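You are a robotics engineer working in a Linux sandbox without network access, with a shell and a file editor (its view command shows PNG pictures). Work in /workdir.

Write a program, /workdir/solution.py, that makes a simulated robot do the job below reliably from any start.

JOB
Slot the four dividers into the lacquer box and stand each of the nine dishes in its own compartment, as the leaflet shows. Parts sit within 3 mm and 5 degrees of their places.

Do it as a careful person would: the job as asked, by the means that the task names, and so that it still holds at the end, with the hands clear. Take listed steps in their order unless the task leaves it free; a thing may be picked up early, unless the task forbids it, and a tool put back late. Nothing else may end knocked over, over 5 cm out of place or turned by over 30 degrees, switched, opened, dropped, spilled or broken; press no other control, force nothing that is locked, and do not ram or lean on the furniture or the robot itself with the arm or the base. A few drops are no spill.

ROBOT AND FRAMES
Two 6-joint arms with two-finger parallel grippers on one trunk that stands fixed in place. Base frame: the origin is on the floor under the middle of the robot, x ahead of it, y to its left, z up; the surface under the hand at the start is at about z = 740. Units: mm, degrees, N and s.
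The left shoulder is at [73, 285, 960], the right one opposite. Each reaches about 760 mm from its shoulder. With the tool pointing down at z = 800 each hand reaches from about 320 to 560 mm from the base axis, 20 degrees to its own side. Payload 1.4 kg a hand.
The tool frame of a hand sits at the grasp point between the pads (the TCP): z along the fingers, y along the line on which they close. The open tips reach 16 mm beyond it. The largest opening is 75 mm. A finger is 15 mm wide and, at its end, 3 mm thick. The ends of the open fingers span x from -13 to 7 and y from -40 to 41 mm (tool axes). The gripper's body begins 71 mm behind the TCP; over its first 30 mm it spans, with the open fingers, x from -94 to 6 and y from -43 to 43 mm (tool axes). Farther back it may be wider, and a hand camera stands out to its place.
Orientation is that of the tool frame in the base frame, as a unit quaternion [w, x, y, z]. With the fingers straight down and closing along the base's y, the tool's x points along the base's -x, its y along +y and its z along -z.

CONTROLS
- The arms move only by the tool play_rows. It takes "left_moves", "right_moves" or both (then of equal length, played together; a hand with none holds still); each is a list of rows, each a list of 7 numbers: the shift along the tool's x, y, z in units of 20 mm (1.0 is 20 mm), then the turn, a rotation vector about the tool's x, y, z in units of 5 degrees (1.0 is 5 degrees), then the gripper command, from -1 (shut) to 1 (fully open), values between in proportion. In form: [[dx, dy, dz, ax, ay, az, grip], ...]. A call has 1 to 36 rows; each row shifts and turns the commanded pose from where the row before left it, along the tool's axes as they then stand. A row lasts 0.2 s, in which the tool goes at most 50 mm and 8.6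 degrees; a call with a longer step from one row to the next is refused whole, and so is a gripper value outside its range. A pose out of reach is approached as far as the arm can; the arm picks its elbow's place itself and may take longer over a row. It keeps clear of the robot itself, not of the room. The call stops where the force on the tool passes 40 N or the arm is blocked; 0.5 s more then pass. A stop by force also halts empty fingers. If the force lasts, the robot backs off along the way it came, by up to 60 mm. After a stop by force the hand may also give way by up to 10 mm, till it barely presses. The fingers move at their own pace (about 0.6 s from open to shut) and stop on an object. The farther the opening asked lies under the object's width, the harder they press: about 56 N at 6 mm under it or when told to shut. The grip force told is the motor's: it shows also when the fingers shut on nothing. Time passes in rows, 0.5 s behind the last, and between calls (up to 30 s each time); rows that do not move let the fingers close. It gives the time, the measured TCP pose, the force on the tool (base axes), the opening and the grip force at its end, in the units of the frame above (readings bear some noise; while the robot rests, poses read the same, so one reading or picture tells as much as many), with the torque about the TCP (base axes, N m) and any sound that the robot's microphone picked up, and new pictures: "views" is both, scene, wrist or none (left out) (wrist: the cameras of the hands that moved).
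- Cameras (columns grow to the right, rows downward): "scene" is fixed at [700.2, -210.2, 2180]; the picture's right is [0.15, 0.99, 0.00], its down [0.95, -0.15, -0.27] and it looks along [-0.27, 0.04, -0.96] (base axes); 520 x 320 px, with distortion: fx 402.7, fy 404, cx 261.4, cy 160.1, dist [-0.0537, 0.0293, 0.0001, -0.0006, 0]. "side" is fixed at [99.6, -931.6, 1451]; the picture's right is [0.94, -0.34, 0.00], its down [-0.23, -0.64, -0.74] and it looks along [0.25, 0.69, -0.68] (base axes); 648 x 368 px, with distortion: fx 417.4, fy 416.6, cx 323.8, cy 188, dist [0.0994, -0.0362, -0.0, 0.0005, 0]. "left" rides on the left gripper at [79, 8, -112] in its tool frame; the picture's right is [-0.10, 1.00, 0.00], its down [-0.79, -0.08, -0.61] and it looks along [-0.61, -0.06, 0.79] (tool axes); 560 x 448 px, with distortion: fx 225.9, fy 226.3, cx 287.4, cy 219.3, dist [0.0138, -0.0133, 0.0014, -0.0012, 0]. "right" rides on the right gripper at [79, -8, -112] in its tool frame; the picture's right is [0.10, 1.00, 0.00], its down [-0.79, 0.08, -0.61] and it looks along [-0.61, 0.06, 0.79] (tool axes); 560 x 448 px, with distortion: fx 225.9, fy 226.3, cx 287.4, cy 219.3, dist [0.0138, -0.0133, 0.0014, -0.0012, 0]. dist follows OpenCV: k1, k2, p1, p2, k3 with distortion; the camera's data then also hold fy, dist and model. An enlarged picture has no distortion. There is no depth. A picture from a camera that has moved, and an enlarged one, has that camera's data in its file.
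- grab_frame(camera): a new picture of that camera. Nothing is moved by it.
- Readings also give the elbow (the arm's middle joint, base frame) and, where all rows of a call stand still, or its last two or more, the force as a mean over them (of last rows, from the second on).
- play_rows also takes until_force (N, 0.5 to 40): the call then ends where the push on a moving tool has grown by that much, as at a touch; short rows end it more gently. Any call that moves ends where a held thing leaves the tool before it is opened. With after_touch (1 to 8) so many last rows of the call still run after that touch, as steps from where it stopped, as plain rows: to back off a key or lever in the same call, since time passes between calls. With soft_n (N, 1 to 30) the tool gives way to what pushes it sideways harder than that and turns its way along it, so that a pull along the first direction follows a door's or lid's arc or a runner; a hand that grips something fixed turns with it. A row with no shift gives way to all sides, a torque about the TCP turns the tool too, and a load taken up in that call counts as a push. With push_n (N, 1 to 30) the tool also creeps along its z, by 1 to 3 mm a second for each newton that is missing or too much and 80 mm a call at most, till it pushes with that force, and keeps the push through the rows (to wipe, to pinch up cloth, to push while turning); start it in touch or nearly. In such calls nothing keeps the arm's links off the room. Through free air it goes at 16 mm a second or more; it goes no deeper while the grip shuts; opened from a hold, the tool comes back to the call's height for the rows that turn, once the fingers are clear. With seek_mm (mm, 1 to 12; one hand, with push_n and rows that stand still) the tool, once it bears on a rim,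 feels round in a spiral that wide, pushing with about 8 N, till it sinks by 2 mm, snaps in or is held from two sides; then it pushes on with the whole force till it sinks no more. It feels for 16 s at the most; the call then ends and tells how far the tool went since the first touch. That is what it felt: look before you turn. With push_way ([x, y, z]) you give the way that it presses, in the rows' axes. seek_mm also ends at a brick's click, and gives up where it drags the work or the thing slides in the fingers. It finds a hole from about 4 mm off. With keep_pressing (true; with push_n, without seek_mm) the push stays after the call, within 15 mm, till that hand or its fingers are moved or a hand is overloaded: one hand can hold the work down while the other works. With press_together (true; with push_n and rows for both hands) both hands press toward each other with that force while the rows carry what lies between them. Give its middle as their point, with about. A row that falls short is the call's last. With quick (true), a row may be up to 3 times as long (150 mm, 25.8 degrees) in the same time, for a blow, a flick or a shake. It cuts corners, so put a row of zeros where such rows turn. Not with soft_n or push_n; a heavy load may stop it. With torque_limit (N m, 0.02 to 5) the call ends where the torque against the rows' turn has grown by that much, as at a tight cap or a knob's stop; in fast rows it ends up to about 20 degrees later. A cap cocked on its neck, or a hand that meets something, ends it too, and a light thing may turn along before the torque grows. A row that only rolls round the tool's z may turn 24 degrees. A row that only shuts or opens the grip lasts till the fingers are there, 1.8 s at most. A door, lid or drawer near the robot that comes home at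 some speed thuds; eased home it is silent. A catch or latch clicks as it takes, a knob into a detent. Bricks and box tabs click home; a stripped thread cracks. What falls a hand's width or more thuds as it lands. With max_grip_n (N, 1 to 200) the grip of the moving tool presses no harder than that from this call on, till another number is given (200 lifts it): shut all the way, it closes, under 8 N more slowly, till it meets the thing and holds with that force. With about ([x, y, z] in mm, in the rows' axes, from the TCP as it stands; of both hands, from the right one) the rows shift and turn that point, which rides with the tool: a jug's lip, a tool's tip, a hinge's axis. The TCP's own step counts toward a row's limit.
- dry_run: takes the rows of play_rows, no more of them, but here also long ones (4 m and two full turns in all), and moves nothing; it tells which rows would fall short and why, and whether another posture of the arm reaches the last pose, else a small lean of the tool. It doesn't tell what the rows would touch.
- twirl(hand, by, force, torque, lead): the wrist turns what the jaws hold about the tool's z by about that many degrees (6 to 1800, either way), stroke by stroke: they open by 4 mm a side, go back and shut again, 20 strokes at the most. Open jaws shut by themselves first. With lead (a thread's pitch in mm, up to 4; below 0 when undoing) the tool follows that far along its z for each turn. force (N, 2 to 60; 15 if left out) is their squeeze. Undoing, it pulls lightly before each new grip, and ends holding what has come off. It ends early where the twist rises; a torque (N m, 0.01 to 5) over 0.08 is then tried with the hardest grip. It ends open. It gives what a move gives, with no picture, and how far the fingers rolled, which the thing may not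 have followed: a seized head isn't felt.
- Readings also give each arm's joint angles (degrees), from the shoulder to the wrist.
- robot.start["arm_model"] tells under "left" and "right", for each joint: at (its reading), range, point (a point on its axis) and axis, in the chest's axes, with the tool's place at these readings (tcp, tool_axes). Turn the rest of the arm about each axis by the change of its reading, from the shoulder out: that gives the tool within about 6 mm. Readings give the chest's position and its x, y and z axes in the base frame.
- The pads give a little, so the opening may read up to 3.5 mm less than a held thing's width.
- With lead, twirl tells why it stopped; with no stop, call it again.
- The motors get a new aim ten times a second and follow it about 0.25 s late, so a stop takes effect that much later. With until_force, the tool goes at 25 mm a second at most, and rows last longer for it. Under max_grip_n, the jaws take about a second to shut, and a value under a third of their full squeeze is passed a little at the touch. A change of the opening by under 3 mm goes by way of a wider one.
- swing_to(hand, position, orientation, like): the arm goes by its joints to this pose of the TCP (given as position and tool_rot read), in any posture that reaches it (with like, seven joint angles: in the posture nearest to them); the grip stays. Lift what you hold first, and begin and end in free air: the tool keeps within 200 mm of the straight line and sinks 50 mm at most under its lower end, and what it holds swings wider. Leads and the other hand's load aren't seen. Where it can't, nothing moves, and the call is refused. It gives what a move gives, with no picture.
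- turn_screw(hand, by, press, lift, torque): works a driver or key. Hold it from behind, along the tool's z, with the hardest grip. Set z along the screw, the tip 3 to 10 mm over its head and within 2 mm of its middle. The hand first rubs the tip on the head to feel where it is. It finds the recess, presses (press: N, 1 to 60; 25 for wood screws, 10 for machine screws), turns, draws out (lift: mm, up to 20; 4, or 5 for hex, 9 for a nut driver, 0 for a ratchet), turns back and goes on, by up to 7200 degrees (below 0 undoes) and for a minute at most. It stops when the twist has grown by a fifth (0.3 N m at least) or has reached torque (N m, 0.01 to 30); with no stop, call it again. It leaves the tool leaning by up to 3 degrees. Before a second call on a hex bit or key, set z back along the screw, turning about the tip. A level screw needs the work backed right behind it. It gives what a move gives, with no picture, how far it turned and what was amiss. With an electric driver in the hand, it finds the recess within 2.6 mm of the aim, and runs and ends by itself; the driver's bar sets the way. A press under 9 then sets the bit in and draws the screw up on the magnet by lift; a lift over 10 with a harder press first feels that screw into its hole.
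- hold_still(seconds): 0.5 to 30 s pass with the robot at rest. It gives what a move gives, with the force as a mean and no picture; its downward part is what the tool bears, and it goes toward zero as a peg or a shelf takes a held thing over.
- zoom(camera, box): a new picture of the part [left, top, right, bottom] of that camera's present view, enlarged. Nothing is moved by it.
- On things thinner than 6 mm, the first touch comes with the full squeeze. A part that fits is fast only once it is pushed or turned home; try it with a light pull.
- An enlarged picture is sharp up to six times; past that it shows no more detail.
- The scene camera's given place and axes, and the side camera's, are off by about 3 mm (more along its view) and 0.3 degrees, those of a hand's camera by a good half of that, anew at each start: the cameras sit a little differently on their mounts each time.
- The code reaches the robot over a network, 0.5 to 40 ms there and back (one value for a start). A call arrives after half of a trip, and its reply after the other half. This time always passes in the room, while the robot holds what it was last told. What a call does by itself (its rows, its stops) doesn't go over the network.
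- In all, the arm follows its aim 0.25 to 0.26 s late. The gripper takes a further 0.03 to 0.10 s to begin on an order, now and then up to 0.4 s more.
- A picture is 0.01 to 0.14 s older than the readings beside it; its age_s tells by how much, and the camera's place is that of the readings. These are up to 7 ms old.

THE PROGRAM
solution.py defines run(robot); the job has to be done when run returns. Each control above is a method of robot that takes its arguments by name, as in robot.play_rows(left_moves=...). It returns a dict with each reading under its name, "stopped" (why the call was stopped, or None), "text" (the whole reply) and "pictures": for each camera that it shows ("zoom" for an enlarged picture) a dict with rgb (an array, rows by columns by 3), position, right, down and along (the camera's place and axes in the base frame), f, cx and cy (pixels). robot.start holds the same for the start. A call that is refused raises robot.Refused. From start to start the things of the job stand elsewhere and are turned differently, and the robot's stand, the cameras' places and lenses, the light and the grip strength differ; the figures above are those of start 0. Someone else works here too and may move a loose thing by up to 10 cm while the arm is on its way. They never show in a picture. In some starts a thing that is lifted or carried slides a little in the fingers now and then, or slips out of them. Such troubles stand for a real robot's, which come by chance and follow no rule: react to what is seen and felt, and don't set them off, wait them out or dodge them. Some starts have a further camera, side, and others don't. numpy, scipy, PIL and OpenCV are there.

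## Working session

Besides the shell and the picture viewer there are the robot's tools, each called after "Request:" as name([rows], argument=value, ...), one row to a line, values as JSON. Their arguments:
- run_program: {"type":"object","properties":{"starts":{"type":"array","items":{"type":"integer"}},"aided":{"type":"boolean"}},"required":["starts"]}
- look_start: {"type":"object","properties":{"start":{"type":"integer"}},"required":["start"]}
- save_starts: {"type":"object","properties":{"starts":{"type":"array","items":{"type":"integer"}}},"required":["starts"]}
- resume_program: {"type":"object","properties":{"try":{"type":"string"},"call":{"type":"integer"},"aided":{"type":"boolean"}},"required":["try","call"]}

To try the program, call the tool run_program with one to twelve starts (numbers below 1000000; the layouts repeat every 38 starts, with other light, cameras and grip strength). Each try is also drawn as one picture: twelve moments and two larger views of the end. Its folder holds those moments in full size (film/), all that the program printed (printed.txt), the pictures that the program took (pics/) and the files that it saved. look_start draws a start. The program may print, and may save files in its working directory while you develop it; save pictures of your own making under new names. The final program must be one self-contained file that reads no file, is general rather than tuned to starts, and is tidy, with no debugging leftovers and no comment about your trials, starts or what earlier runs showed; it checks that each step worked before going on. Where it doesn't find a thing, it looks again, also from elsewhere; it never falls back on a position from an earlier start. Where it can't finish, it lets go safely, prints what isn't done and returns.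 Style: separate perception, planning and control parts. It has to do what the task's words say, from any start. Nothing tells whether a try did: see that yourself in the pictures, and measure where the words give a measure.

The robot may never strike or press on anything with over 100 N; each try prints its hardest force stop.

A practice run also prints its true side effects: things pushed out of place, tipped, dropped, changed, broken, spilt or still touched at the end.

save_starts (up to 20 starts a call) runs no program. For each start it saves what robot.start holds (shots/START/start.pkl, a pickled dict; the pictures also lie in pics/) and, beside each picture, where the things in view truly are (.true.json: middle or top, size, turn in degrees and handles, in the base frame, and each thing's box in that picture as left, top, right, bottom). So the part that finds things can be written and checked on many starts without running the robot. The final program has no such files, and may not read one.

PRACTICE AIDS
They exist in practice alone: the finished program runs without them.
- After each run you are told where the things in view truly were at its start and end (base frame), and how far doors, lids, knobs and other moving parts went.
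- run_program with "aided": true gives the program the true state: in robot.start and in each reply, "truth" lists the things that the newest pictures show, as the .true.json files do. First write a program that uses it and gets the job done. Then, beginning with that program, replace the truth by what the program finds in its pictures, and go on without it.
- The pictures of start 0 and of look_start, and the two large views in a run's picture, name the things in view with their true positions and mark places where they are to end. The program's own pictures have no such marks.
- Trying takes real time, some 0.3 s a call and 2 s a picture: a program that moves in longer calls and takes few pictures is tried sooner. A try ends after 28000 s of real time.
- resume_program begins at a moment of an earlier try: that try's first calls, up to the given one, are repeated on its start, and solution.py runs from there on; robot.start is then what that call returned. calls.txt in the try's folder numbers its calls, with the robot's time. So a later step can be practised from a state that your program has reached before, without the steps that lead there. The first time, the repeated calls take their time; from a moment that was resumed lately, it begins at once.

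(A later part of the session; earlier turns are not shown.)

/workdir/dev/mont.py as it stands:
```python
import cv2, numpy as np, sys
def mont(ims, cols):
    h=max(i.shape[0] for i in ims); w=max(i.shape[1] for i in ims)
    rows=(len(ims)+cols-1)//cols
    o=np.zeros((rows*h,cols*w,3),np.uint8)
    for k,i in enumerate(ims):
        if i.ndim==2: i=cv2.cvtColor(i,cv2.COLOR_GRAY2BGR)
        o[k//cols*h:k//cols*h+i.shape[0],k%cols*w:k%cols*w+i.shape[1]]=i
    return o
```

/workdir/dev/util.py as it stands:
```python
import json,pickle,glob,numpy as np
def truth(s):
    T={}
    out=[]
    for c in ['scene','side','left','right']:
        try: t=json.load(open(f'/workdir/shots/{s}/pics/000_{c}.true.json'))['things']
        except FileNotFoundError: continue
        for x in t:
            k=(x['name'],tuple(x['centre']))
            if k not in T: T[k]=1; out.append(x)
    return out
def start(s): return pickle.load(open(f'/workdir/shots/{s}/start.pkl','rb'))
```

```bash
cd /workdir; for s in 0 2 15; do echo == $s; grep -v '^   ' runs/052_start$s/printed.txt | grep -v '^ PLAN [sN]' | grep -v '^Setback' | cut -c1-150 | tail -n +17 | head -42; done
```

```text
== 0
 PLAN fallen spin 0 left lean 0 cost 0.3 firm 1 yaw 0 at [ 0.   5.5 11.5] via None
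HAND_OVER plain c130
 PLAN handover (array([473.53,   7.71, 844.6 ]), 'spin 0 right lean 10 cost 1.0 firm 1 yaw 0 at [-62.   0.  17.] via None')
DELIVER_BAR plain c150
 INSERTED True
FETCH_BAR plain c164
DELIVER_BAR plain c178
 INSERTED False
TROUBLE c206 the hand's camera does not show the plain divider in the fingers [419. -30. 833.] 4.1
SURVEY #49 c219 box [382.76 -84.61] 2.9 bars 2 + 0 dishes 9 placed 0 leaflet True
DELIVER_BAR plain c219
TROUBLE c223 the hand's camera does not show the plain divider in the fingers [419. -28. 833.] 4.1
SURVEY #52 c236 box [382.76 -84.61] 2.9 bars 2 + 0 dishes 9 placed 0 leaflet True
DELIVER_BAR plain c236
TROUBLE c240 the hand's camera does not show the plain divider in the fingers [418. -30. 833.] 4.1
SURVEY #55 c253 box [382.77 -84.62] 2.9 bars 2 + 0 dishes 9 placed 0 leaflet True
DELIVER_BAR plain c253
PUT_ASIDE
TROUBLE c258 the plain divider does not go into its slot [370. 139. 830.] 14.1
SURVEY #56 c271 box [382.77 -84.62] 2.9 bars 2 + 0 dishes 9 placed 0 leaflet True
FETCH_BAR plain c271
DELIVER_BAR plain c282
 INSERTED False
 INSERTED False
 INSERTED False
PUT_ASIDE
TROUBLE c356 the plain divider does not go into its slot [363. 139. 819.] 14.1
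SURVEY #77 c369 box [382.82 -84.6 ] 2.9 bars 2 + 0 dishes 9 placed 0 leaflet True
FETCH_BAR plain c369
DELIVER_BAR plain c380
 INSERTED False
 INSERTED False
 INSERTED False
PUT_ASIDE
TROUBLE c434 the plain divider does not go into its slot [357. 142. 828.] 14.1
SURVEY #98 c447 box [382.82 -84.54] 2.9 bars 2 + 0 dishes 9 placed 0 leaflet True
FETCH_BAR plain c447
DELIVER_BAR plain c461
 INSERTED False
 INSERTED False
 INSERTED False
PUT_ASIDE
== 2
SEARCH_BAR plain c150
EXAMINE_STRIPS plain c160
 FALLEN #40 plain [496.  152.  755.5] -36 (array([493.41, 145.91, 769.87]), np.float64(-38.3), 104)
FETCH_FALLEN_BAR plain c162
 PLAN fallen spin 0 left lean 0 cost 1.9 firm 1 yaw 0 at [ 0.  -5.5 11.5] via None
HAND_OVER plain c168
 PLAN handover (array([473.53,  67.71, 844.6 ]), 'spin 0 right lean 15 cost 2.0 firm 1 yaw 180 at [-69.   0.  17.] via None')
DELIVER_BAR plain c187
 INSERTED True
INSPECT_BAR plain c204
FETCH_BAR black c206
DELIVER_BAR black c220
 INSERTED False
 INSERTED False
 INSERTED False
PUT_ASIDE
TROUBLE c277 the black divider does not go into its slot [392. 234. 830.] 13.7
SURVEY #72 c290 box [486.42   5.31] -5.3 bars 2 + 2 dishes 9 placed 0 leaflet True
FETCH_BAR black c290
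DELIVER_BAR black c301
 INSERTED True
INSPECT_BAR black c324
FETCH_BAR black c326
DELIVER_BAR black c337
DROPBAR black 4 12 c339
TROUBLE c339 dropped on purpose [420. 126. 843.] 0.0
SURVEY #87 c352 box [486.41   5.34] -5.3 bars 1 + 3 dishes 9 placed 0 leaflet True
FETCH_BAR black c352
DELIVER_BAR black c364
 INSERTED True
INSPECT_BAR black c382
SURVEY #99 c395 box [486.37   5.31] -5.3 bars 0 + 4 dishes 9 placed 0 leaflet True
All dividers and dishes are in their places.
== 15
SURVEY #39 c155 box [396.37 -36.05] -5.7 bars 3 + 1 dishes 9 placed 0 leaflet True
FETCH_BAR plain c155
DELIVER_BAR plain c166
 INSERTED True
INSPECT_BAR plain c183
FETCH_BAR black c185
TROUBLE c194 the fingers missed the black divider [279. 325. 765.] 26.2
SURVEY #53 c207 box [396.47 -36.01] -5.7 bars 2 + 2 dishes 9 placed 0 leaflet True
SEARCH_BAR black c207
EXAMINE_STRIPS black c217
 FALLEN #55 black [360.  324.  755.5] -6 None
 FALLEN #56 black [360.  324.  755.5] -6 (array([359.31, 318.95, 747.04]), np.float64(-4.4), 104)
FETCH_FALLEN_BAR black c221
 PLAN fallen spin 0 left lean 0 cost 0.8 firm 1 yaw 0 at [ 0.   5.5 11.5] via None
TROUBLE c227 the fingers missed the black divider [358. 324. 759.] 34.3
SURVEY #58 c240 box [396.47 -36.01] -5.7 bars 2 + 2 dishes 9 placed 0 leaflet True
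SEARCH_BAR black c240
EXAMINE_STRIPS black c250
 FALLEN #60 black [360.  332.  755.5] -3 None
 FALLEN #61 black [360.  332.  755.5] -3 (array([358.89, 322.61, 740.55]), np.float64(-3.9), 104)
FETCH_FALLEN_BAR black c254
 PLAN fallen None
TROUBLE c254 the fallen black divider is not within reach [353. 400. 845.] 74.5
SURVEY #62 c267 box [396.47 -36.01] -5.7 bars 2 + 2 dishes 9 placed 0 leaflet True
SEARCH_BAR black c267
EXAMINE_STRIPS black c277
 FALLEN #64 black [360.  332.  755.5] -3 None
 FALLEN #65 black [360.  332.  755.5] -3 (array([359.34, 324.76, 746.47]), np.float64(-3.9), 111)
FETCH_FALLEN_BAR black c281
 PLAN fallen spin 0 left lean -20 cost 1.9 firm 1 yaw 0 at [ 2.74  5.02 11.5 ] via None
TROUBLE c287 the fingers missed the black divider [364. 328. 761.] 34.3
SURVEY #67 c300 box [396.47 -36.01] -5.7 bars 2 + 2 dishes 9 placed 0 leaflet True
SEARCH_BAR black c300
EXAMINE_STRIPS black c310
 FALLEN #69 black [360.  336.  755.5] -3 None
 FALLEN #70 black [360.  336.  755.5] -3 (array([359.44, 330.05, 745.91]), np.float64(-4.2), 109)
FETCH_FALLEN_BAR black c314
 PLAN fallen spin 0 left lean -10 cost 3.0 firm 1 yaw 0 at [ 1.39  5.38 11.5 ] via None
TROUBLE c321 the fingers missed the black divider [364. 335. 760.] 34.3
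SURVEY #72 c334 box [396.47 -36.02] -5.7 bars 2 + 2 dishes 9 placed 0 leaflet True
SEARCH_BAR black c334
EXAMINE_STRIPS black c344
```

```bash
cd /workdir; for s in 3; do echo == $s; grep -v '^   ' runs/052_start$s/printed.txt | grep -v '^ PLAN [sN]' | grep -v '^Setback' | cut -c1-150 | tail -n +5 | head -70; done
```

```text
== 3
SURVEY #35 c124 box [391.17   9.13] 3.1 bars 4 + 0 dishes 9 placed 0 leaflet True
CAL right 8 [-0.15 -0.03  0.39  0.86  0.26 -0.9   7.67 -6.89 -2.12 -0.78  0.11 -0.43 -0.18  0.17  0.02]
CAL left 8 [ 0.29  0.05  0.3  -3.28 -0.32 -0.67 -9.48 -5.25  0.09 -0.2  -0.24 -0.52  0.09  0.1   0.02]
FETCH_BAR plain c124
DELIVER_BAR plain c136
DROPBAR plain 10 18 c138
TROUBLE c138 dropped on purpose [434. 119. 846.] 0.0
SURVEY #39 c151 box [391.18   9.13] 3.1 bars 3 + 0 dishes 9 placed 0 leaflet True
INSPECT_BAR plain c151
TROUBLE c157 the plain divider is not to be seen in its slot [503.  46. 825.] 75.0
SURVEY #43 c170 box [391.18   9.14] 3.1 bars 3 + 0 dishes 9 placed 0 leaflet True
SEARCH_BAR plain c170
EXAMINE_STRIPS plain c180
 FALLEN #45 plain [484.  164.  755.5] -57 (array([490.16, 153.74, 772.26]), np.float64(-56.8), 93)
FETCH_FALLEN_BAR plain c182
 PLAN fallen spin 0 left lean 0 cost 2.3 firm 1 yaw 0 at [ 0.  -5.5 11.5] via None
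HAND_OVER plain c189
 PLAN handover (array([473.53,  67.71, 844.6 ]), 'spin 0 right lean 10 cost 2.2 firm 1 yaw 180 at [-78.   0.  17.] via None')
DELIVER_BAR plain c210
 INSERTED True
INSPECT_BAR plain c226
FETCH_BAR plain c228
DELIVER_BAR plain c246
 INSERTED True
INSPECT_BAR plain c262
FETCH_BAR black c264
DELIVER_BAR black c275
DROPBAR black 13 22 c277
TROUBLE c277 dropped on purpose [365.  28. 842.] 0.0
SURVEY #74 c291 box [391.62   9.17] 3.1 bars 1 + 2 dishes 9 placed 0 leaflet True
INSPECT_BAR black c291
TROUBLE c297 the black divider is not to be seen in its slot [ 366. -106.  825.] 74.8
SURVEY #78 c310 box [391.62   9.17] 3.1 bars 1 + 2 dishes 9 placed 0 leaflet True
SEARCH_BAR black c310
EXAMINE_STRIPS black c320
 FALLEN #80 black [468.  256.  755.5] 0 None
 FALLEN #81 black [468.  256.  755.5] 0 None
FETCH_BAR black c324
DELIVER_BAR black c335
 INSERTED True
INSPECT_BAR black c353
SEARCH_BAR black c355
EXAMINE_STRIPS black c366
EXAMINE_STRIPS black c369
EXAMINE_STRIPS black c371
EXAMINE_STRIPS black c373
EXAMINE_STRIPS black c375
EXAMINE_STRIPS black c378
EXAMINE_STRIPS black c380
EXAMINE_STRIPS black c383
 FALLEN #100 black [732.  304.  755.5] 51 None
EXAMINE_STRIPS black c392
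EXAMINE_STRIPS black c396
EXAMINE_STRIPS black c398
EXAMINE_STRIPS black c400
 FALLEN #105 black [232.  224.  755.5] 75 None
 FALLEN #106 black [232.  224.  755.5] 75 None
EXAMINE_STRIPS black c407
EXAMINE_STRIPS black c410
EXAMINE_STRIPS black c412
EXAMINE_STRIPS black c415
EXAMINE_STRIPS black c417
TROUBLE c417 the black divider is nowhere to be seen [632. 401. 897.] 75.0
SURVEY #112 c430 box [391.41   9.24] 3.1 bars 0 + 3 dishes 9 placed 0 leaflet True
SEARCH_BAR black c430
EXAMINE_STRIPS black c440
EXAMINE_STRIPS black c443
EXAMINE_STRIPS black c445
EXAMINE_STRIPS black c447
EXAMINE_STRIPS black c449
```

```bash
cd /workdir; grep -v '^ PLAN [sN]' runs/052_start15/printed.txt | awk '/FETCH_BAR black c185/{p=1} p' | cut -c1-170 | head -52; echo ...; grep -v '^   ' runs/052_start15/printed.txt | grep -v '^ PLAN [sN]' | grep -v '^Setback' | cut -c1-150 | tail -n 22
```

```text
FETCH_BAR black c185
   #50 c187 bar 0.92/185 [-3.14  2.85 -2.8   0.    0.09 -0.21]
   #51 c189 bar 1.00/169 [-0.61 -0.28 -0.    0.    0.    0.4 ]
      step [ 0.7   6.29  3.15 -9.26 -0.1   0.  ] miss [ 0.24  1.27 -1.   -0.15  0.16  0.12] F [ 2. -0. -1.]
      step [-0.19  4.73  1.52 -6.21 -0.02  0.3 ] miss [-0.03  0.23 -1.36 -0.17  0.2   0.23] F [-2. -1. -1.]
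   #52 c192 bar 0.93/111 [ 0.21 -0.92 -0.    0.    0.   -0.14]
   grip 0 -> 15.4
   grip 26.0 -> 26.2
TROUBLE c194 the fingers missed the black divider [279. 325. 765.] 26.2
Setback: the fingers missed the black divider
SURVEY #53 c207 box [396.47 -36.01] -5.7 bars 2 + 2 dishes 9 placed 0 leaflet True
SEARCH_BAR black c207
EXAMINE_STRIPS black c217
 FALLEN #55 black [360.  324.  755.5] -6 None
 FALLEN #56 black [360.  324.  755.5] -6 (array([359.31, 318.95, 747.04]), np.float64(-4.4), 104)
FETCH_FALLEN_BAR black c221
 PLAN fallen spin 0 left lean 0 cost 0.8 firm 1 yaw 0 at [ 0.   5.5 11.5] via None
   #57 c223 bar 0.54/177 [-1.52 -5.41 -6.77  6.63 -0.9  -0.64]
      step [ 1.3   7.36  2.36 -8.91  0.05 -2.41] miss [ 1.11  0.36 -0.18  0.3   0.01  0.25] F [-2.  0. -1.]
      step [-0.1   2.55 -0.08 -2.11  0.18  0.69] miss [ 0.52  0.02 -6.7   0.19  0.39 -0.34] F [-1. -1.  4.]
   grip 0 -> 4.5
   grip 34.0 -> 34.3
TROUBLE c227 the fingers missed the black divider [358. 324. 759.] 34.3
Setback: the fingers missed the black divider
SURVEY #58 c240 box [396.47 -36.01] -5.7 bars 2 + 2 dishes 9 placed 0 leaflet True
SEARCH_BAR black c240
EXAMINE_STRIPS black c250
 FALLEN #60 black [360.  332.  755.5] -3 None
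 FALLEN #61 black [360.  332.  755.5] -3 (array([358.89, 322.61, 740.55]), np.float64(-3.9), 104)
FETCH_FALLEN_BAR black c254
 PLAN fallen None
TROUBLE c254 the fallen black divider is not within reach [353. 400. 845.] 74.5
Setback: the fallen black divider is not within reach
SURVEY #62 c267 box [396.47 -36.01] -5.7 bars 2 + 2 dishes 9 placed 0 leaflet True
SEARCH_BAR black c267
EXAMINE_STRIPS black c277
 FALLEN #64 black [360.  332.  755.5] -3 None
 FALLEN #65 black [360.  332.  755.5] -3 (array([359.34, 324.76, 746.47]), np.float64(-3.9), 111)
FETCH_FALLEN_BAR black c281
 PLAN fallen spin 0 left lean -20 cost 1.9 firm 1 yaw 0 at [ 2.74  5.02 11.5 ] via None
   #66 c283 bar 0.54/173 [-2.85 -5.63 -7.15  5.72 -0.93 -0.08]
      step [ 0.89  5.79  2.39 -7.7   0.83 -2.11] miss [ 0.21 -0.32 -0.17 -0.08  0.    0.29] F [-2. -1. -1.]
      step [ 0.02  1.54 -0.1  -1.72  0.07  0.2 ] miss [ 1.52  0.17 -9.42 -0.18 -0.27  0.06] F [ 1. -0.  4.]
   grip 0 -> 4.5
   grip 34.0 -> 34.3
TROUBLE c287 the fingers missed the black divider [364. 328. 761.] 34.3
Setback: the fingers missed the black divider
SURVEY #67 c300 box [396.47 -36.01] -5.7 bars 2 + 2 dishes 9 placed 0 leaflet True
SEARCH_BAR black c300
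EXAMINE_STRIPS black c310
 FALLEN #69 black [360.  336.  755.5] -3 None
 FALLEN #70 black [360.  336.  755.5] -3 (array([359.44, 330.05, 745.91]), np.float64(-4.2), 109)
...
DROPBAR black 13 21 c361
TROUBLE c361 dropped on purpose [339. -24. 842.] 0.0
SURVEY #79 c375 box [396.47 -36.01] -5.7 bars 1 + 2 dishes 9 placed 0 leaflet True
INSPECT_BAR black c375
TROUBLE c381 the black divider is not to be seen in its slot [ 356. -148.  826.] 74.9
SURVEY #83 c395 box [396.47 -36.02] -5.7 bars 1 + 2 dishes 9 placed 0 leaflet True
SEARCH_BAR black c395
EXAMINE_STRIPS black c405
 FALLEN #85 black [416.   20.  755.5] -6 (array([414.28,  21.07, 770.07]), np.float64(-5.6), 80)
FETCH_FALLEN_BAR black c407
 PLAN fallen spin 0 left lean 0 cost 0.2 firm 1 yaw 0 at [ 0.   5.5 11.5] via None
HAND_OVER black c413
 PLAN handover (array([473.53,   7.71, 844.6 ]), 'spin 0 right lean 15 cost 3.1 firm 1 yaw 0 at [-78.   0.  17.] via None')
DELIVER_BAR black c429
 INSERTED True
INSPECT_BAR black c447
FETCH_BAR black c449
DELIVER_BAR black c465
 INSERTED True
INSPECT_BAR black c481
SURVEY #108 c494 box [396.25 -35.91] -5.7 bars 0 + 4 dishes 9 placed 0 leaflet True
All dividers and dishes are in their places.
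```

```bash
cd /workdir; grep -v '^ PLAN [sN]' runs/052_start2/printed.txt | awk '/FETCH_BAR black c206/{p=1} p' | cut -c1-170 | head -75
```

```text
FETCH_BAR black c206
   #53 c211 bar 0.90/189 [-2.26  0.98 -1.95  0.    0.04 -0.48]
   #54 c213 bar 0.89/232 [ 0.03  1.24 -0.    0.    0.    0.62]
      step [ 0.    4.7   3.08 -7.31  0.02  0.41] miss [-1.3  -0.83 -0.86  0.03  0.1   0.08] F [ 1. -0. -1.]
      step [-0.02  3.46  1.09 -4.69  0.08 -0.12] miss [-0.05 -0.75 -0.24  0.12 -0.04 -0.04] F [ 2.  0. -2.]
   #55 c216 bar 1.00/127 [ 0.34 -2.24 -0.    0.    0.   -0.36]
   grip 0 -> 4.0
      step [-0.03 -2.11 -0.9   2.82 -0.03  0.01] miss [ 1.36 -0.44  0.78 -0.05 -0.19 -0.02] F [-0.  0.  0.]
      step [-0.11 -5.96 -3.14  9.33 -0.01 -0.31] miss [ 0.52  0.37 -0.23  0.14 -0.12  0.08] F [-2.  1. -0.]
DELIVER_BAR black c220
   #57 c224 bar 0.72/50 [-1.35  0.58 -0.21 -0.55 -1.95  0.39]
   #57 c224 bar 1.00/52 [-3.41  0.49 -4.24  0.12  3.88  0.01]
   #57 c224 bar 1.00/52 [-3.38  0.53 -4.86  0.19 -1.75  0.04]
   #57 c224 bar 0.79/52 [-1.84  0.53 -2.54 -0.42  5.8   0.31]
   #57 c224 bar 1.00/54 [-2.65  0.44 -2.57  0.22  0.03  0.08]
   #57 c224 bar 1.00/54 [-3.19  0.45 -2.96  0.22 -6.3   0.08]
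   #56 c223 box 0.93/458 [ 0.1   0.09 -0.49  0.22  0.09  0.  ]
      step [ -1.25  -4.5   13.89 -14.89   3.7    0.79] miss [-1.4  -0.58  0.22 -0.29  0.23  0.09] F [ 1. -1.  0.]
   #58 c226 box 0.87/447 [ 0.24 -0.85 -0.49  0.1  -0.06  0.05]
      step [-0.06  0.03  0.25 -0.38 -0.01 -0.09] miss [-1.16 -0.12  1.58 -0.25  0.22  0.01] F [ 1. -0.  1.]
      step [-0.05 -0.01  0.36 -0.43  0.    0.01] miss [-1.6  -0.31  0.16 -0.3   0.15 -0.02] F [-2.  2.  0.]
      step [ 0.04  0.   -0.01 -0.01  0.01 -0.01] miss [-1.34 -0.08  0.15 -0.3   0.14  0.01] F [ 0. -1.  1.]
      step [-0.03 -0.    0.    0.   -0.01  0.01] miss [-1.53 -0.3   0.17 -0.31  0.15 -0.02] F [-0.  1.  0.]
   #59 c231 box 0.87/420 [ 0.36 -0.58 -0.21  0.04 -0.03  0.07]
      step [-0.03 -0.    0.03 -0.07  0.02 -0.  ] miss [-1.14  0.01 -0.06 -0.3   0.13  0.03] F [0. 0. 0.]
      step [ 0.04  0.01  0.   -0.   -0.02 -0.  ] miss [-0.98  0.22 -0.12 -0.3   0.15  0.07] F [ 0. -1. -1.]
      step [ 0.01 -0.03  0.18 -0.2   0.   -0.  ] miss [-0.98  0.33 -0.66 -0.33  0.1   0.08] F [ 2. -2. -1.]
      step [ 0.04  0.02 -0.01 -0.04  0.   -0.09] miss [-0.67  0.64 -0.81 -0.32  0.08  0.03] F [ 3. -1. -0.]
   #60 c236 box 0.87/417 [-0.5   0.35  0.15 -0.01 -0.03 -0.09]
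      step [-0.1  -0.08  0.24 -0.25  0.   -0.01] miss [-1.75 -0.12 -1.16 -0.35  0.04 -0.16] F [ 4. -3. -0.]
      step [-0.   -0.2   0.3  -0.2   0.13  0.12] miss [-1.65  0.13 -0.91 -0.35 -0.12 -0.02] F [ 0. -1.  0.]
      step [ 0.14 -0.01  0.16 -0.23 -0.04  0.  ] miss [-0.97  0.78 -1.55 -0.42 -0.16  0.12] F [ 2. -2. -0.]
      step [ 0.02 -0.19  0.13 -0.07 -0.09 -0.03] miss [-0.96  0.64 -0.65 -0.56 -0.21  0.09] F [ 3. -2.  0.]
      step [-0.06  1.01  0.49 -1.12 -0.1   0.02] miss [-1.81  0.68 -1.18 -0.41  0.15  0.02] F [-1.  1.  0.]
      step [-0.51  0.22  0.02 -0.19  0.89  0.4 ] miss [ 3.05 -0.73  0.03  0.19 -0.34  0.07] F [0. 0. 0.]
   #61 c243 box 0.86/390 [ 0.55 -0.6  -0.4   0.05  0.05  0.11]
      step [-0.21  1.03  0.15 -1.01  0.39  0.09] miss [ 3.84 -0.7   2.52  0.58 -0.49  0.14] F [ 1. -1.  0.]
      step [ 1.3   0.22 -0.07 -0.18 -2.89 -0.78] miss [ 1.63  0.55  3.7  -1.44 -2.11  0.08] F [-2.  3.  0.]
   #62 c246 box 0.83/360 [-0.61  0.92  1.11 -0.18  0.16 -0.22]
   #62 c246 box 0.83/359 [-0.53  0.99  0.98 -0.11  0.13 -0.17]
   #62 c246 box 0.83/360 [ 1.47  1.07  2.27  0.02  0.32 -0.14]
      step [-0.63 -1.87 -2.52  4.45  1.87  0.49] miss [-0.34 -0.58 -0.7  -0.2  -0.02  0.07] F [ 2. -1.  0.]
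 INSERTED False
   #64 c251 bar 1.00/54 [-0.08  0.54 -0.28  0.27 -0.58  0.05]
   #64 c251 bar 1.00/54 [ 1.    0.46 -2.85  0.29  0.55  0.1 ]
   #64 c251 bar 1.00/54 [ 1.11  0.46 -3.32  0.26 -5.47  0.07]
   #64 c251 bar 1.00/54 [ 0.98  0.45 -2.61  0.23  5.72  0.11]
   #64 c251 bar 1.00/54 [ 1.61  0.35 -0.58  0.27 -4.14  0.07]
   #64 c251 bar 1.00/54 [ 1.22  0.32 -1.28  0.21 -9.54 -0.01]
   #63 c250 box 0.90/490 [-0.27 -0.76 -0.67  0.06  0.03  0.03]
      step [-0.48  0.05  5.8  -8.02  1.42  0.4 ] miss [-0.74 -0.96 -1.8  -0.01  0.04  0.01] F [ 0. -0. -0.]
   #65 c253 box 0.87/430 [ 0.57 -1.   -0.37  0.07 -0.03  0.09]
      step [-0.03  0.49  0.2  -1.29  0.2   0.07] miss [ 3.66 -1.89  4.86 -0.18 -0.52  0.2 ] F [ 1. -0.  0.]
      step [-0.78  0.75 -0.21  0.02  1.7   0.52] miss [ 9.25 -2.29  2.71  1.31 -1.1   0.23] F [ 4. -3.  1.]
   #66 c256 box 0.86/412 [ 0.93 -0.95 -0.18  0.2   0.18 -0.09]
      step [ 0.32 -1.61  0.07  1.66 -1.71 -0.4 ] miss [ 0.01 -1.1  -0.52  0.38 -0.14 -0.22] F [-3.  2. -0.]
 INSERTED False
   #68 c261 bar 1.00/54 [ 0.11  0.63 -0.27  0.13 -1.56  0.06]
   #68 c261 bar 1.00/54 [ 1.13  0.56 -2.71  0.13 -0.05  0.09]
   #68 c261 bar 1.00/54 [ 1.18  0.58 -3.01  0.17 -6.18  0.08]
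   #68 c261 bar 1.00/54 [ 1.05  0.54 -2.37  0.11  4.94  0.1 ]
   #68 c261 bar 1.00/54 [ 1.74  0.45 -0.52  0.13 -4.47  0.06]
   #68 c261 bar 1.00/54 [ 1.37  0.44 -1.17  0.07 -9.99  0.02]
   #67 c260 box 0.90/496 [-0.17 -0.14 -0.37  0.15  0.13 -0.07]
      step [-0.2   1.01  4.   -5.5   0.11  0.09] miss [-0.76 -1.24 -0.39 -0.07  0.1  -0.01] F [ 0. -0. -1.]
   #69 c263 box 0.89/418 [ 0.55 -1.36 -0.45  0.07 -0.1   0.11]
      step [ 0.08  0.04  0.31 -0.81 -0.02 -0.08] miss [ 1.78 -0.56  0.48 -0.31 -0.16  0.13] F [-1.  0.  1.]
      step [-0.15 -0.    0.11  0.11 -0.01  0.01] miss [ 0.01 -0.77  0.22 -0.19  0.02 -0.02] F [-3.  2.  0.]
      step [-0.05  0.01 -0.   -0.09  0.29  0.08] miss [ 0.73 -0.7  -0.03 -0.04 -0.23  0.06] F [-1.  1.  0.]
      step [ 0.02 -0.02  0.19 -0.19  0.   -0.01] miss [ 0.64 -0.46 -0.71 -0.04 -0.25  0.07] F [-0.  1. -0.]
   #70 c268 box 0.88/416 [ 0.   -0.21 -0.05 -0.04  0.01 -0.02]
      step [ 0.06  0.32  0.03 -0.89 -0.09  0.  ] miss [ 4.03 -1.97  5.26 -0.47 -0.63  0.11] F [-3.  2.  1.]
      step [-0.59  0.64 -0.25  0.09  1.28  0.31] miss [ 7.4  -2.    4.29  0.73 -1.02  0.03] F [ 1. -1.  0.]
   #71 c271 box 0.87/408 [ 0.97 -1.07  0.08  0.17  0.15  0.04]
      step [ 0.48 -1.67  0.4   1.07 -1.68 -0.4 ] miss [-0.27 -0.47  0.36 -0.44 -0.31 -0.08] F [ 1. -0.  0.]
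```

```bash
cd /workdir/dev; grep -n -E '^ *19[0-6][ :.]' ../runs/052_start15/calls.txt | cut -c1-200; cat show.py; cat lib.py | head -60; python3 show.py 052_start3 112 1.0 400,200,1200,800
```

```text
190:190 374.4 s play_rows
191:191 376.8 s play_rows
192:192 376.8 s grab_frame
193:193 378.0 s play_rows
194:194 379.1 s play_rows
195:195 383.1 s play_rows
196:196 383.8 s swing_to
# show.py run idx,idx,... [scale] [x0,y0,x1,y1] [nomarks]
from lib import *
L=runlog(sys.argv[1]); sc=float(sys.argv[3]) if len(sys.argv)>3 else 1
b=[int(int(x)*sc) for x in (sys.argv[4] if len(sys.argv)>4 else '0,0,560,330').split(',')]
ims=[]
for i in map(int,sys.argv[2].split(',')):
    im=np.ascontiguousarray(shown(L[i],sc,len(sys.argv)<6)[b[1]:b[3],b[0]:b[2]]); cv2.putText(im,str(i),(3,15),0,.5,(255,255,255)); ims.append(im)
cv2.imwrite('/workdir/dev/a.png',mont(ims,max(1,min(len(ims),1700//ims[0].shape[1]))))
import glob,sys,pickle,json,time
sys.path.insert(0,'/workdir/dev')
from mont import mont
import util
for _f in sorted(glob.glob('/workdir/src/p*.py')): exec(compile(open(_f).read(),_f,'exec'))
np.set_printoptions(precision=2,suppress=True,linewidth=180)
def rpose(r,s):
    q=r[s+'_tool_rot']; return pose(r[s+'_position'],Rotation.from_quat(list(q[1:])+[q[0]]).as_matrix())
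def draw(view,sets,mask=None,scale=1):
    im=np.ascontiguousarray(view.rgb[...,::-1].astype(np.uint8))
    if mask is not None: im[cv2.morphologyEx(mask,cv2.MORPH_GRADIENT,np.ones((2,2)))>0]=(255,0,255)
    im=cv2.resize(im,None,fx=scale,fy=scale,interpolation=cv2.INTER_CUBIC)
    for (fn,T),col in zip(sets,[(0,255,0),(255,255,0),(0,255,255),(255,0,0)]*9):
        p=view.project(apply(T,fn(apply(inv(T),view.pose[:3,3]))[:,0])); p=p[view.shows(p)]
        for u in (p+.5)*scale-.5: cv2.circle(im,tuple(np.round(u*8).astype(int)),4,col,-1,cv2.LINE_AA,3)
    return im
def load(f):
    d=json.load(open(f[:-4]+'.json')); d['rgb']=cv2.imread(f)[...,::-1]; return d
def truths(run):
    L=pickle.load(open(run+'/log.pkl','rb')); return L
def surveys():
    import os
    for r in sorted(glob.glob('/workdir/runs/010_*')+glob.glob('/workdir/runs/008_*')):
        s=int(r.split('start')[1]); f=f'/workdir/dev/cache/mosaic{s}.pkl'
        if not os.path.exists(f):
            L=pickle.load(open(r+'/log.pkl','rb')); v=stitched(View(L['scene']),[View(t) for t in L['tiles']],3)
            os.makedirs('/workdir/dev/cache',exist_ok=True); pickle.dump(packed(v),open(f,'wb'))
        yield s,View(pickle.load(open(f,'rb'))),util.truth(s)
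def packed(v):
    r,d,a,p=v.pose[:3].T
    return dict(rgb=v.rgb.clip(0,255).astype(np.uint8),position=p,right=r,down=d,along=a,f=v.focal[0],fy=v.focal[1],cx=v.centre[0],cy=v.centre[1],dist=v.distortion)
def runlog(run):
    r=glob.glob(f'/workdir/runs/{run}')[0]; return pickle.load(open(r+'/log.pkl','rb'))
def unpack(e):
    d=dict(e['view']); d['rgb']=cv2.imdecode(d['png'],1)[...,::-1]; v=View(d)
    if e['wrist']: v.hidden=v.covered([PLATE_HULL,*gripper_solids(e['tool'],e['width']+1)],2)
    return v
def shown(e,scale=1,marks=True):
    v=unpack(e); im=draw(v,[(partial(globals()[f['name']],**f['kw']),f['pose']) for f in e['fits'][-(3 if e['wrist'] else 40):] if f['name'] in globals() and marks],None,scale); return im
wrap=lambda a,p=360.:(a+p/2)%p-p/2
```

View /workdir/dev/a.png

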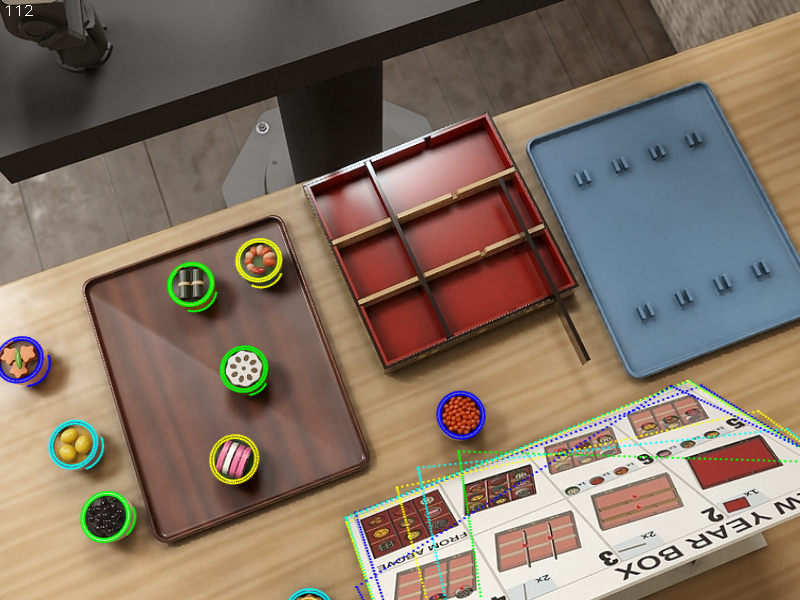

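```bash
cd /workdir; grep -h 'grip 0 ->' runs/04[5-9]*/printed.txt runs/05*/printed.txt | awk '{printf "%d\n",$4}' | sort -n | uniq -c | tr '\n' ';'; echo; grep -h 'grip 14.0 ->' runs/04[5-9]*/printed.txt runs/05*/printed.txt | awk '{printf "%d\n",$4}' | sort -n | uniq -c | tr '\n' ';'; echo;  grep -h 'grip 61.0 ->' runs/04[5-9]*/printed.txt runs/05*/printed.txt | awk '{printf "%d\n",$4}' | sort -n | uniq -c | tr '\n' ';'; echo; grep -B1 'grip 0 ->' runs/051_start196/printed.txt | grep -o ' c[0-9]* ' | tr -d ' c' | while read c; do awk -v c=$c '$1==c{t=$2} $1==c+1{printf "%.1f ",$2-t}' runs/051_start196/calls.txt; done; cat src/p2_shapes.py | sed -n 1,110p
```

```text
      7 0;      3 3;    240 4;      1 15;      1 18;      1 21;      3 22;      1 23;      3 28;      1 31;      1 32;      2 33;      5 38;      1 39;      1 41;      1 47;     57 49;    481 50;      1 51;      1 52;
     19 13;    213 14;
     89 60;    431 61;
1.2 1.2 1.2 1.2 1.3 1.2 1.4 1.2 1.2 1.2 1.1 1.2 1.2 1.2 1.2 1.2 1.1 1.2 1.2 1.5 BAR_MIDDLE = pose(Z * BAR_TOP / 2)
BAR_CONTRAST = {("plain", "tray"): WOODINESS, ("plain", "box"): LIGHTNESS,
                ("black", "tray"): -BLUENESS, ("black", "box"): -REDNESS}
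BAR_COLOURS = {"plain": (200, 167, 115), "black": (36, 33, 31)}
BAR_BLOOM = {"plain": 0.1, "black": -0.03}      # a light thing looks a little wider than it is, a dark one narrower


def box_outline(eye, filled=()):
    """The rim and the slots, and the top edges of the dividers that are in; filled lists (kind, pose)."""
    edges = []
    pieces = ((-113, -SLOT_AT - 7), (-SLOT_AT + 7, SLOT_AT - 7), (SLOT_AT + 7, 113))
    for quarter in range(4):
        wall = level_pose((0, 0, 0), 90 * quarter)
        lines = [edge_line((BOX_OUTER, -119, BOX_TOP), (BOX_OUTER, 119, BOX_TOP), X, LIGHTNESS, 4)
                 ] if eye @ wall[:3, 0] < BOX_OUTER else []
        lines += [edge_line((BOX_INNER, a, BOX_TOP), (BOX_INNER, b, BOX_TOP), -X, REDNESS, 4) for a, b in pieces]
        for slot in (-SLOT_AT, SLOT_AT):
            mouth = apply(wall, (BOX_LINER, slot, 0))
            free = all(abs(apply(inv(frame), mouth)[1]) > 5 for _, frame in filled)
            if free and BOX_LINER - eye @ wall[:3, 0] > 0.2 * eye[2]:
                lines += [edge_line((BOX_LINER, slot + side * SLOT_HALF, 10), (BOX_LINER, slot + side * SLOT_HALF, 25),
                                    side * Y, GLOW) for side in (-1, 1)]
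        edges.append(moved_edges(wall, np.concatenate(lines)))
    for kind, frame in filled:
        across = apply(inv(frame), eye)[1]
        for side in (-1, 1):
            if kind == "plain" or side * across < BAR_SIDE:
                toward, measure = (-side * Y, LIGHTNESS) if kind == "plain" else (side * Y, REDNESS)
                edges += [moved_edges(frame, edge_line((a, side * BAR_SIDE, BAR_TOP), (b, side * BAR_SIDE, BAR_TOP),
                                                       toward, measure, 4)) for a, b in pieces]
    return np.concatenate(edges)


def fit_box(view, filled, guess, doubt, tool, hidden, share):
    """Fit the box in a hand's view. The rim's parallel edges allow false fits, so a poor one has to recur to count."""
    outline, doubt = partial(box_outline, filled=filled), np.repeat([doubt, doubt / 3], 3)
    fits, chance = [], np.random.default_rng(0)
    for scatter, width in ((0, 1), (0, 0.35), (0.6, 1), (0.75, 1), (0.85, 1), (0.95, 1), (1, 1)):
        pivot = tool @ nudge(chance.normal(size=6) * scatter * doubt)
        fits.append(fit_shape(view, outline, pivot @ inv(tool) @ guess, width * doubt, pivot, hidden))
        best = [fit for fit in fits if all(fit.share > other.share - 0.02 for other in fits)]
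        if best[0].holds(share if len(best) > 2 else 0.85):
            break
    return best[0]


def bar_outline(eye, kind, ground=None):
    """A divider's silhouette against the tray, the box or anything else, and the edges of its top face.

    Black lacquer mirrors the ground where it is seen at a grazing angle, and is as dark as its top where it is not.
    """
    contrast = BAR_CONTRAST.get((kind, ground), ANY_CHANGE)
    half, middle = np.array([BAR_HALF, BAR_SIDE + BAR_BLOOM[kind], BAR_TOP / 2]), BAR_MIDDLE[:3, 3]
    edges = []
    for first, second in itertools.combinations((X, -X, Y, -Y, -Z, Z), 2):
        along = np.cross(first, second)
        seen = [(eye - middle) @ face > half @ np.abs(face) for face in (first, second)]
        crease = all(seen) and second[2] > 0
        if along.any() and (seen[0] != seen[1] or crease):
            centre, reach = middle + half * (first + second), (half - 0.8) * along
            line = edge_line(centre - reach, centre + reach, -first if seen[1] else -second,
                             ANY_CHANGE if crease else contrast, np.abs(along) @ (2.5, 0.4, 1.5))
            facing = unit(eye - line[:, 0]) @ (first if seen[0] else second)
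            edges.append(line if kind == "plain" else line[facing < 0.35 if crease else facing > 0.15])
    edges = np.concatenate(edges)
    in_notch = (np.abs(np.abs(edges[:, 0, 0]) - SLOT_AT) < NOTCH_MOUTH) & ((edges[:, 0, 2] > 1) == (kind == "plain"))
    return edges[~in_notch]


def bar_ends_there(view, bar, kind, ground):
    """Whether the divider's colour stops at its near end. Its long edges fit as well when it lies farther along."""
    inside = np.linspace((3 - BAR_HALF, 0, BAR_TOP), (8 - BAR_HALF, 0, BAR_TOP), 5)
    end_face_shows = apply(inv(bar), view.pose[:3, 3])[0] < -BAR_HALF
    beyond = inside - 11 * X - Z * BAR_TOP * end_face_shows
    pixels = view.project(apply(bar, np.stack([inside, beyond])))
    on, off = np.median(view.colours(pixels), 1)
    return (on - off) @ BAR_CONTRAST[kind, ground] > 12 or not view.shows(pixels[1], 0 * view.hidden).any()


def dish_outline(eye, sunk=False):
    """Both edges of a dish's rim, where the food leaves them free, and its silhouette unless it is sunk in the box."""
    outward, aside = circle(72), np.hypot(*eye[:2]) + 1
    along, ahead = np.cross(Z, outward), outward @ eye
    steepness, behind = (eye[2] - DISH_RIM) / aside, -ahead / aside

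    def arc(radius, height, shown):
        return edge_samples(outward * radius + Z * height, along, outward - Z, ANY_CHANGE)[shown]

    lip = DISH_RIM + np.clip(1 - steepness, 0, 0.9)     # it is rounded, so from the side its outline lies higher
    edges = [arc(DISH_RADIUS, lip, behind < max(0.6 * steepness, -0.2)),
             arc(DISH_MOUTH, DISH_RIM, (behind < 0.4 * steepness - 0.1) & (steepness > 0))]
    (hip_radius, hip_height), (foot_radius, foot_height) = DISH_HIP, DISH_FOOT
    if not sunk:
        foot = outward * foot_radius + Z * foot_height
        past_hip = (foot + (eye - foot) * hip_height / max(eye[2], hip_height))[:, :2]
        from_below = behind < -0.6 * steepness - 0.3
        edges += [arc(*DISH_HIP, (ahead > DISH_RADIUS + 0.2 * abs(eye[2])) | from_below),
                  arc(*DISH_FOOT, (np.linalg.norm(past_hip, axis=1) > hip_radius + 1) & (behind < -0.3) | from_below)]
    if abs(steepness) < 1.7:
        for side in (-1, 1):
            flank = turn(Z * side * np.degrees(np.arccos(DISH_RADIUS / aside))) @ unit(eye * [1, 1, 0])
            top, hip = flank * DISH_RADIUS + Z * DISH_RIM, flank * hip_radius + Z * hip_height
            edges.append(edge_line(top, (top + hip) / 2 if sunk else hip, flank, ANY_CHANGE, 2.2)[1:])
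    return np.concatenate(edges)


def wall_is_plain(view, dish, hidden):
    """Whether the picture is smooth where this dish's wall would be. If not, the fit has taken the food for it."""
    eye, outward = apply(inv(dish), view.pose[:3, 3]), circle(48)
    pixels = view.project(apply(dish, 25 * outward[:, None] + np.outer(np.linspace(12, 31, 12), Z)))
```

```bash
cd /workdir; grep -n 'BAR_CLIP\|TRAY_Z' src/p0_base.py; awk '/FETCH_BAR black c185/{p=1} p' runs/052_start15/printed.txt | head -4 | cut -c1-150; grep -h '^ PLAN spin' runs/04[5-9]*/printed.txt runs/05[01]*/printed.txt | grep -o 'at \[-[0-9]*\. *0\. *[0-9]*\.\]' | sort | uniq -c | sort -rn | head -20; cd dev; python3 show.py 052_start15 52 2.0 130,120,430,380
```

```text
21:TABLE_Z, TRAY_Z = 740.0, 744.0
33:BAR_CLIP = ((78, -7, 0), (100, 7, 9))       # the tray holds each end in such a clip
FETCH_BAR black c185
 PLAN spin 0 left lean 0 cost 1.3 firm 1 yaw 0 at [-78.   0.  17.] via None
 PLAN spin 0 left lean 0 cost 1.4 firm 1 yaw 0 at [-69.   0.  17.] via None
   #50 c187 bar 0.92/185 [-3.14  2.85 -2.8   0.    0.09 -0.21]
    156 at [-69.   0.  17.]
    107 at [-55.   0.  17.]
     58 at [-62.   0.  17.]
      3 at [-69.   0.  22.]
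```

View /workdir/dev/a.png

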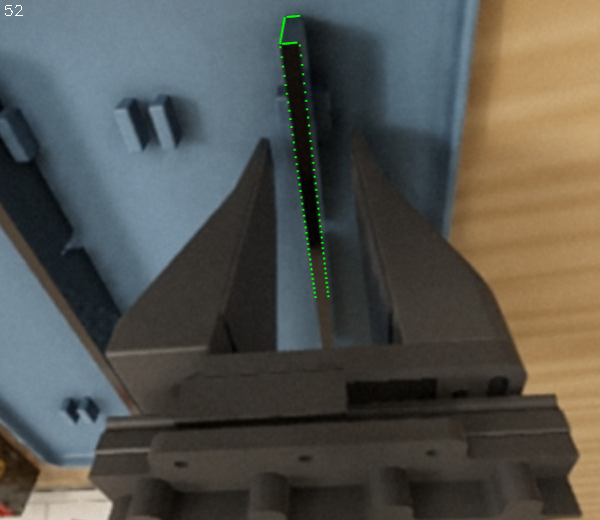

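```bash
cd /workdir; grep -n -A3 '^BAR_GRASPS' dev/src_bak_0310/p4_plan.py; diff dev/src_bak_0310/p6_job.py src/p6_job.py | head -150; cat dev/t115.py
```

```text
299:BAR_GRASPS = [Grasp(hand_pose((-offset, 0, height), lean=lean, pad=8 * Z),
300-                    ((lean + 5) / 22) ** 2 + ((offset - 55) / 25) ** 2 + (height - 17) / 4)
301-              for lean in range(-15, 46, 5) for offset in (55, 62, 69, 78, 90, 106) for height in (17, 22)]
302-
26a27
>         self.bar_astray = False             # whether one may have fallen over
38a40
>         held = load.pose if load and not load.grasp.edgewise else None
40c42
<                      self.layout.solids(arm.model), load and load.pose) if np.isfinite(joints).all() else None
---
>                      self.layout.solids(arm.model), held) if np.isfinite(joints).all() else None
63a66,71
>     def change_hands(self, load):
>         """Go on with the other arm and its load, while this one stays where it is."""
>         self.layout.other_hand = self.arm.tool
>         (self.arm,) = (arm for arm in self.arms.values() if arm is not self.arm)
>         self.load, self.perch = load, None
> 
84c92
<             if not self.holds(self.load.name):
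---
>             if not self.load.fills(arm.width):
90,93d97
<     def holds(self, name, squarely=False):
<         least, most = (45 if squarely else 35, 54) if name in CELLS else (1.2, 7.5)
<         return least < self.arm.width < most
< 
97c101
<         if not self.holds(load.name, squarely=True):
---
>         if not load.fills(self.arm.width, squarely=True):
103c107
<         self.arm.grip(DISH_OPENING - 2 if self.load.name in CELLS else BAR_RELEASE)
---
>         self.arm.grip(self.load.free_width)
209,213c213,222
<         """A standing divider as the hand's camera places it. One in the box has no room to be far off."""
<         view, ground = self.arm.look(), "box" if self.layout.in_box(guess[:3, 3]) else "tray"
<         fit = fit_shape(view, partial(bar_outline, kind=kind, ground=ground), guess,
<                         np.minimum(doubt, 2) if ground == "box" else doubt, pose(self.arm.tool[:3, 3], guess[:3, :3]))
<         if not (fit.holds(0.5) and (ground == "box" or bar_ends_there(view, fit.pose, kind, ground))):
---
>         """A loose divider as the hand's camera places it. One that stands in the box has no room to be far off."""
>         view, pivot = self.arm.look(), pose(self.arm.tool[:3, 3], guess[:3, :3])
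>         if tilt_of(guess) > 45 or self.layout.other_hand is not None:
>             ground, doubt, pivot = None, np.maximum(doubt, (0, 0, 1, 6, 1, 1.5)), guess @ BAR_MIDDLE
>         elif self.layout.in_box(guess[:3, 3]):
>             ground, doubt = "box", np.minimum(doubt, 2)
>         else:
>             ground = "tray"
>         fit = fit_shape(view, partial(bar_outline, kind=kind, ground=ground), guess, doubt, pivot)
>         if not (fit.holds(0.5) and (ground != "tray" or bar_ends_there(view, fit.pose, kind, ground))):
235,237c244,306
<     def search_bar(self, kind):
<         bars = (bar for view in self.views() for other, bar in find_racked_bars(view) if other == kind)
<         self.layout.racked.append((kind, first_found(title(kind), bars)))
---
>     def examine_strips(self, kind, view):
>         """Look closely where this view may show a fallen divider. Give its pose, or else that of a standing one."""
>         layout = self.layout
>         strips = [strip for strip in find_strips(view, kind) if layout.on_table(strip[:3, 3], 0)
>                   and not any(in_line(strip, layout.box @ slot) for _, slot in layout.filled)]
>         for strip in strips[:4]:
>             views = [(side, tool) for side in nearest_arms(strip[:3, 3])
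>                      for tool in side_views(self.models[side], layout, strip)]
>             for side, tool in views[:2]:
>                 bar = fit_fallen_bar(self.look_from(side, tool), kind, strip)
>                 if bar is not None:
>                     return bar
>         return next((bar for other, bar in find_racked_bars(view) if other == kind), None)
> 
>     def search_bar(self, kind, slot):
>         layout, self.bar_astray = self.layout, False
>         bar = first_found(title(kind), (self.examine_strips(kind, view) for view in self.views()))
>         layout.racked = [(other, frame) for other, frame in layout.racked if other != kind or not in_line(frame, bar)]
>         if tilt_of(bar) > 45:
>             self.fetch_fallen_bar(kind, bar)
>         else:
>             layout.racked.append((kind, bar))
>             self.fetch_bar(kind, slot)
> 
>     def fetch_fallen_bar(self, kind, bar):
>         """Take a divider by its edges, with the fingertips lightly on what it lies on."""
>         move, self.bar_astray = plan_fallen_bar(self.models, self.layout, lying_flat(bar)), True
>         if move is None:
>             raise Trouble(f"the fallen {title(kind)} is not within reach")
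>         arm, hold, focus = self.use(move.side), move.grasp.tool, pose(16 * Z)
>         arm.opening = EDGE_OPENING
>         self.travel_to(pose(move.pick.way) @ lying_flat(bar) @ hold)
>         bar = lying_flat(self.sight_bar(kind, bar, (3, 3, 2, 6, 1, 1)))
>         arm.settle(raised(bar @ hold, 14), focus, (3, 1, 3, 2, 2, 1))
>         arm.step(raised(bar @ hold, -6), focus, pace=0.25)
>         self.take(Load(kind, inv(hold), move.grasp), BAR_GRIP)
>         self.bar_rest = bar if self.bar_rest is None else self.bar_rest
>         arm.step(pose(move.pick.way) @ bar @ hold)
> 
>     def hand_over(self, slot):
>         """Hold a divider that was taken by its edges upright, and let the other hand take it by its faces."""
>         giver, load, layout = self.arm, self.load, self.layout
>         (taker,) = (arm for arm in self.arms.values() if arm is not giver)
>         plan = plan_handover(giver.model, taker.model, layout, load, slot)
>         if plan is None:
>             raise Trouble(f"the {taker.side} hand cannot take the {title(load.name)} over")
>         self.travel_to(plan[0])
>         layout.racked.append((load.name, giver.tool @ load.pose))
>         self.change_hands(None)
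>         try:
>             taker.take_stock()
>             self.take_bar(-1, plan[1])
>         except (Trouble, self.robot.Refused):
>             self.persist(self.back_off)
>             self.persist(self.park)
>             raise
>         finally:
>             taken = self.load
>             self.change_hands(load)
>         for step in (self.release, partial(giver.step, giver.tool @ pose(-50 * Z)), self.park):
>             self.persist(step)
>         self.change_hands(taken)
>         layout.other_hand = None
240c309
<         layout = self.layout
---
>         layout, self.bar_astray = self.layout, True
250c319,322
<         """Go down on a standing divider and lift it. While one is in its slot, the box tells where it is."""
---
>         """Go down on a standing divider and lift it, unless the other hand holds it.
> 
>         While one is in its slot, the box tells where it is.
>         """
276a349,351
>         self.bar_astray = False
>         if layout.other_hand is not None:
>             return
337a413
>             self.bar_astray = True
341,342c417,418
<     def deliver_bar(self, kind, slot):
<         layout = self.layout
---
>     def deliver_bar(self, slot):
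>         layout, kind = self.layout, self.load.name
470c546
<         if not self.holds(name):
---
>         if not self.load.fills(arm.width):
544c620
<                 return partial(self.deliver_bar, kind, slot)
---
>                 return partial(self.hand_over if self.load.grasp.edgewise else self.deliver_bar, slot)
546c622
<             if self.unchecked is not None and loose < self.undone().count(title(kind)):
from t36 import *
L=runlog('050_start167'); v=unpack(L[43]); lay,models=state('050_start167',124); v.hidden|=v.covered([apply(models['left'].base,PLATE_HULL),apply(lay.leaflet,LEAFLET_HULL)],0)
for kind in ('plain','black'):
    t=time.time(); S=find_strips(v,kind); print(time.time()-t,[(*s[:2,3].astype(int).tolist(),round(yaw_of(s))) for s in S])
ids=[i for i,e in enumerate(L) if e['wrist'] and 198<e['call']<320 and e['tool'][2,3]<860]; ims=[]
for i in ids:
    w=unpack(L[i]); t=time.time(); b=fit_fallen_bar(w,'black',S[0]); print(i,time.time()-t,b is not None and ((b@BAR_MIDDLE)[:3,3],tilt_of(b),b[:3,0]))
    if b is not None: bar=b; ims.append(draw(w,[(partial(bar_outline,kind='black'),b)]))
cv2.imwrite('a.png',mont(ims[-3:],3))
lay.racked=find_racked_bars(v); bar=lying_flat(bar); print(tilt_of(bar))
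t=time.time(); mv=plan_fallen_bar(models,lay,bar); print(mv.side,mv.cost,models[mv.side].joints(bar@mv.grasp.tool),time.time()-t)
load=Load('black',inv(mv.grasp.tool),mv.grasp); A,B=models['left'],models['right']
tool,m2=plan_handover(A,B,lay,load,SLOTS[2][1]); print(time.time()-t,tool[:3,3],A.joints(tool),m2.cost,B.joints(tool@load.pose@m2.pick.spin@m2.grasp.tool),apply(m2.grasp.tool,8*Z))
path=route(A,A.joints(raised(bar@mv.grasp.tool,58)),A.joints(tool),np.concatenate([hand_balls('left',23),load.balls()]),lay.solids(A),load.pose)
for j in path[::4]: print(j.round(),apply(A.tool(j)@load.pose,[-X*118,X*118]).round().ravel())
balls=np.concatenate([hand_balls('left',23),load.balls()])
for held in (load.pose,None):
  for arch in (0,35,70):
    p=glide(A,A.joints(raised(bar@mv.grasp.tool,58)),A.joints(tool),arch,held); T=np.array([A.tool(j) for j in p]); print(arch,clearance(T,balls,lay.solids(A))[::2].round(),np.abs(np.diff(p,axis=0)).max().round(1))
```

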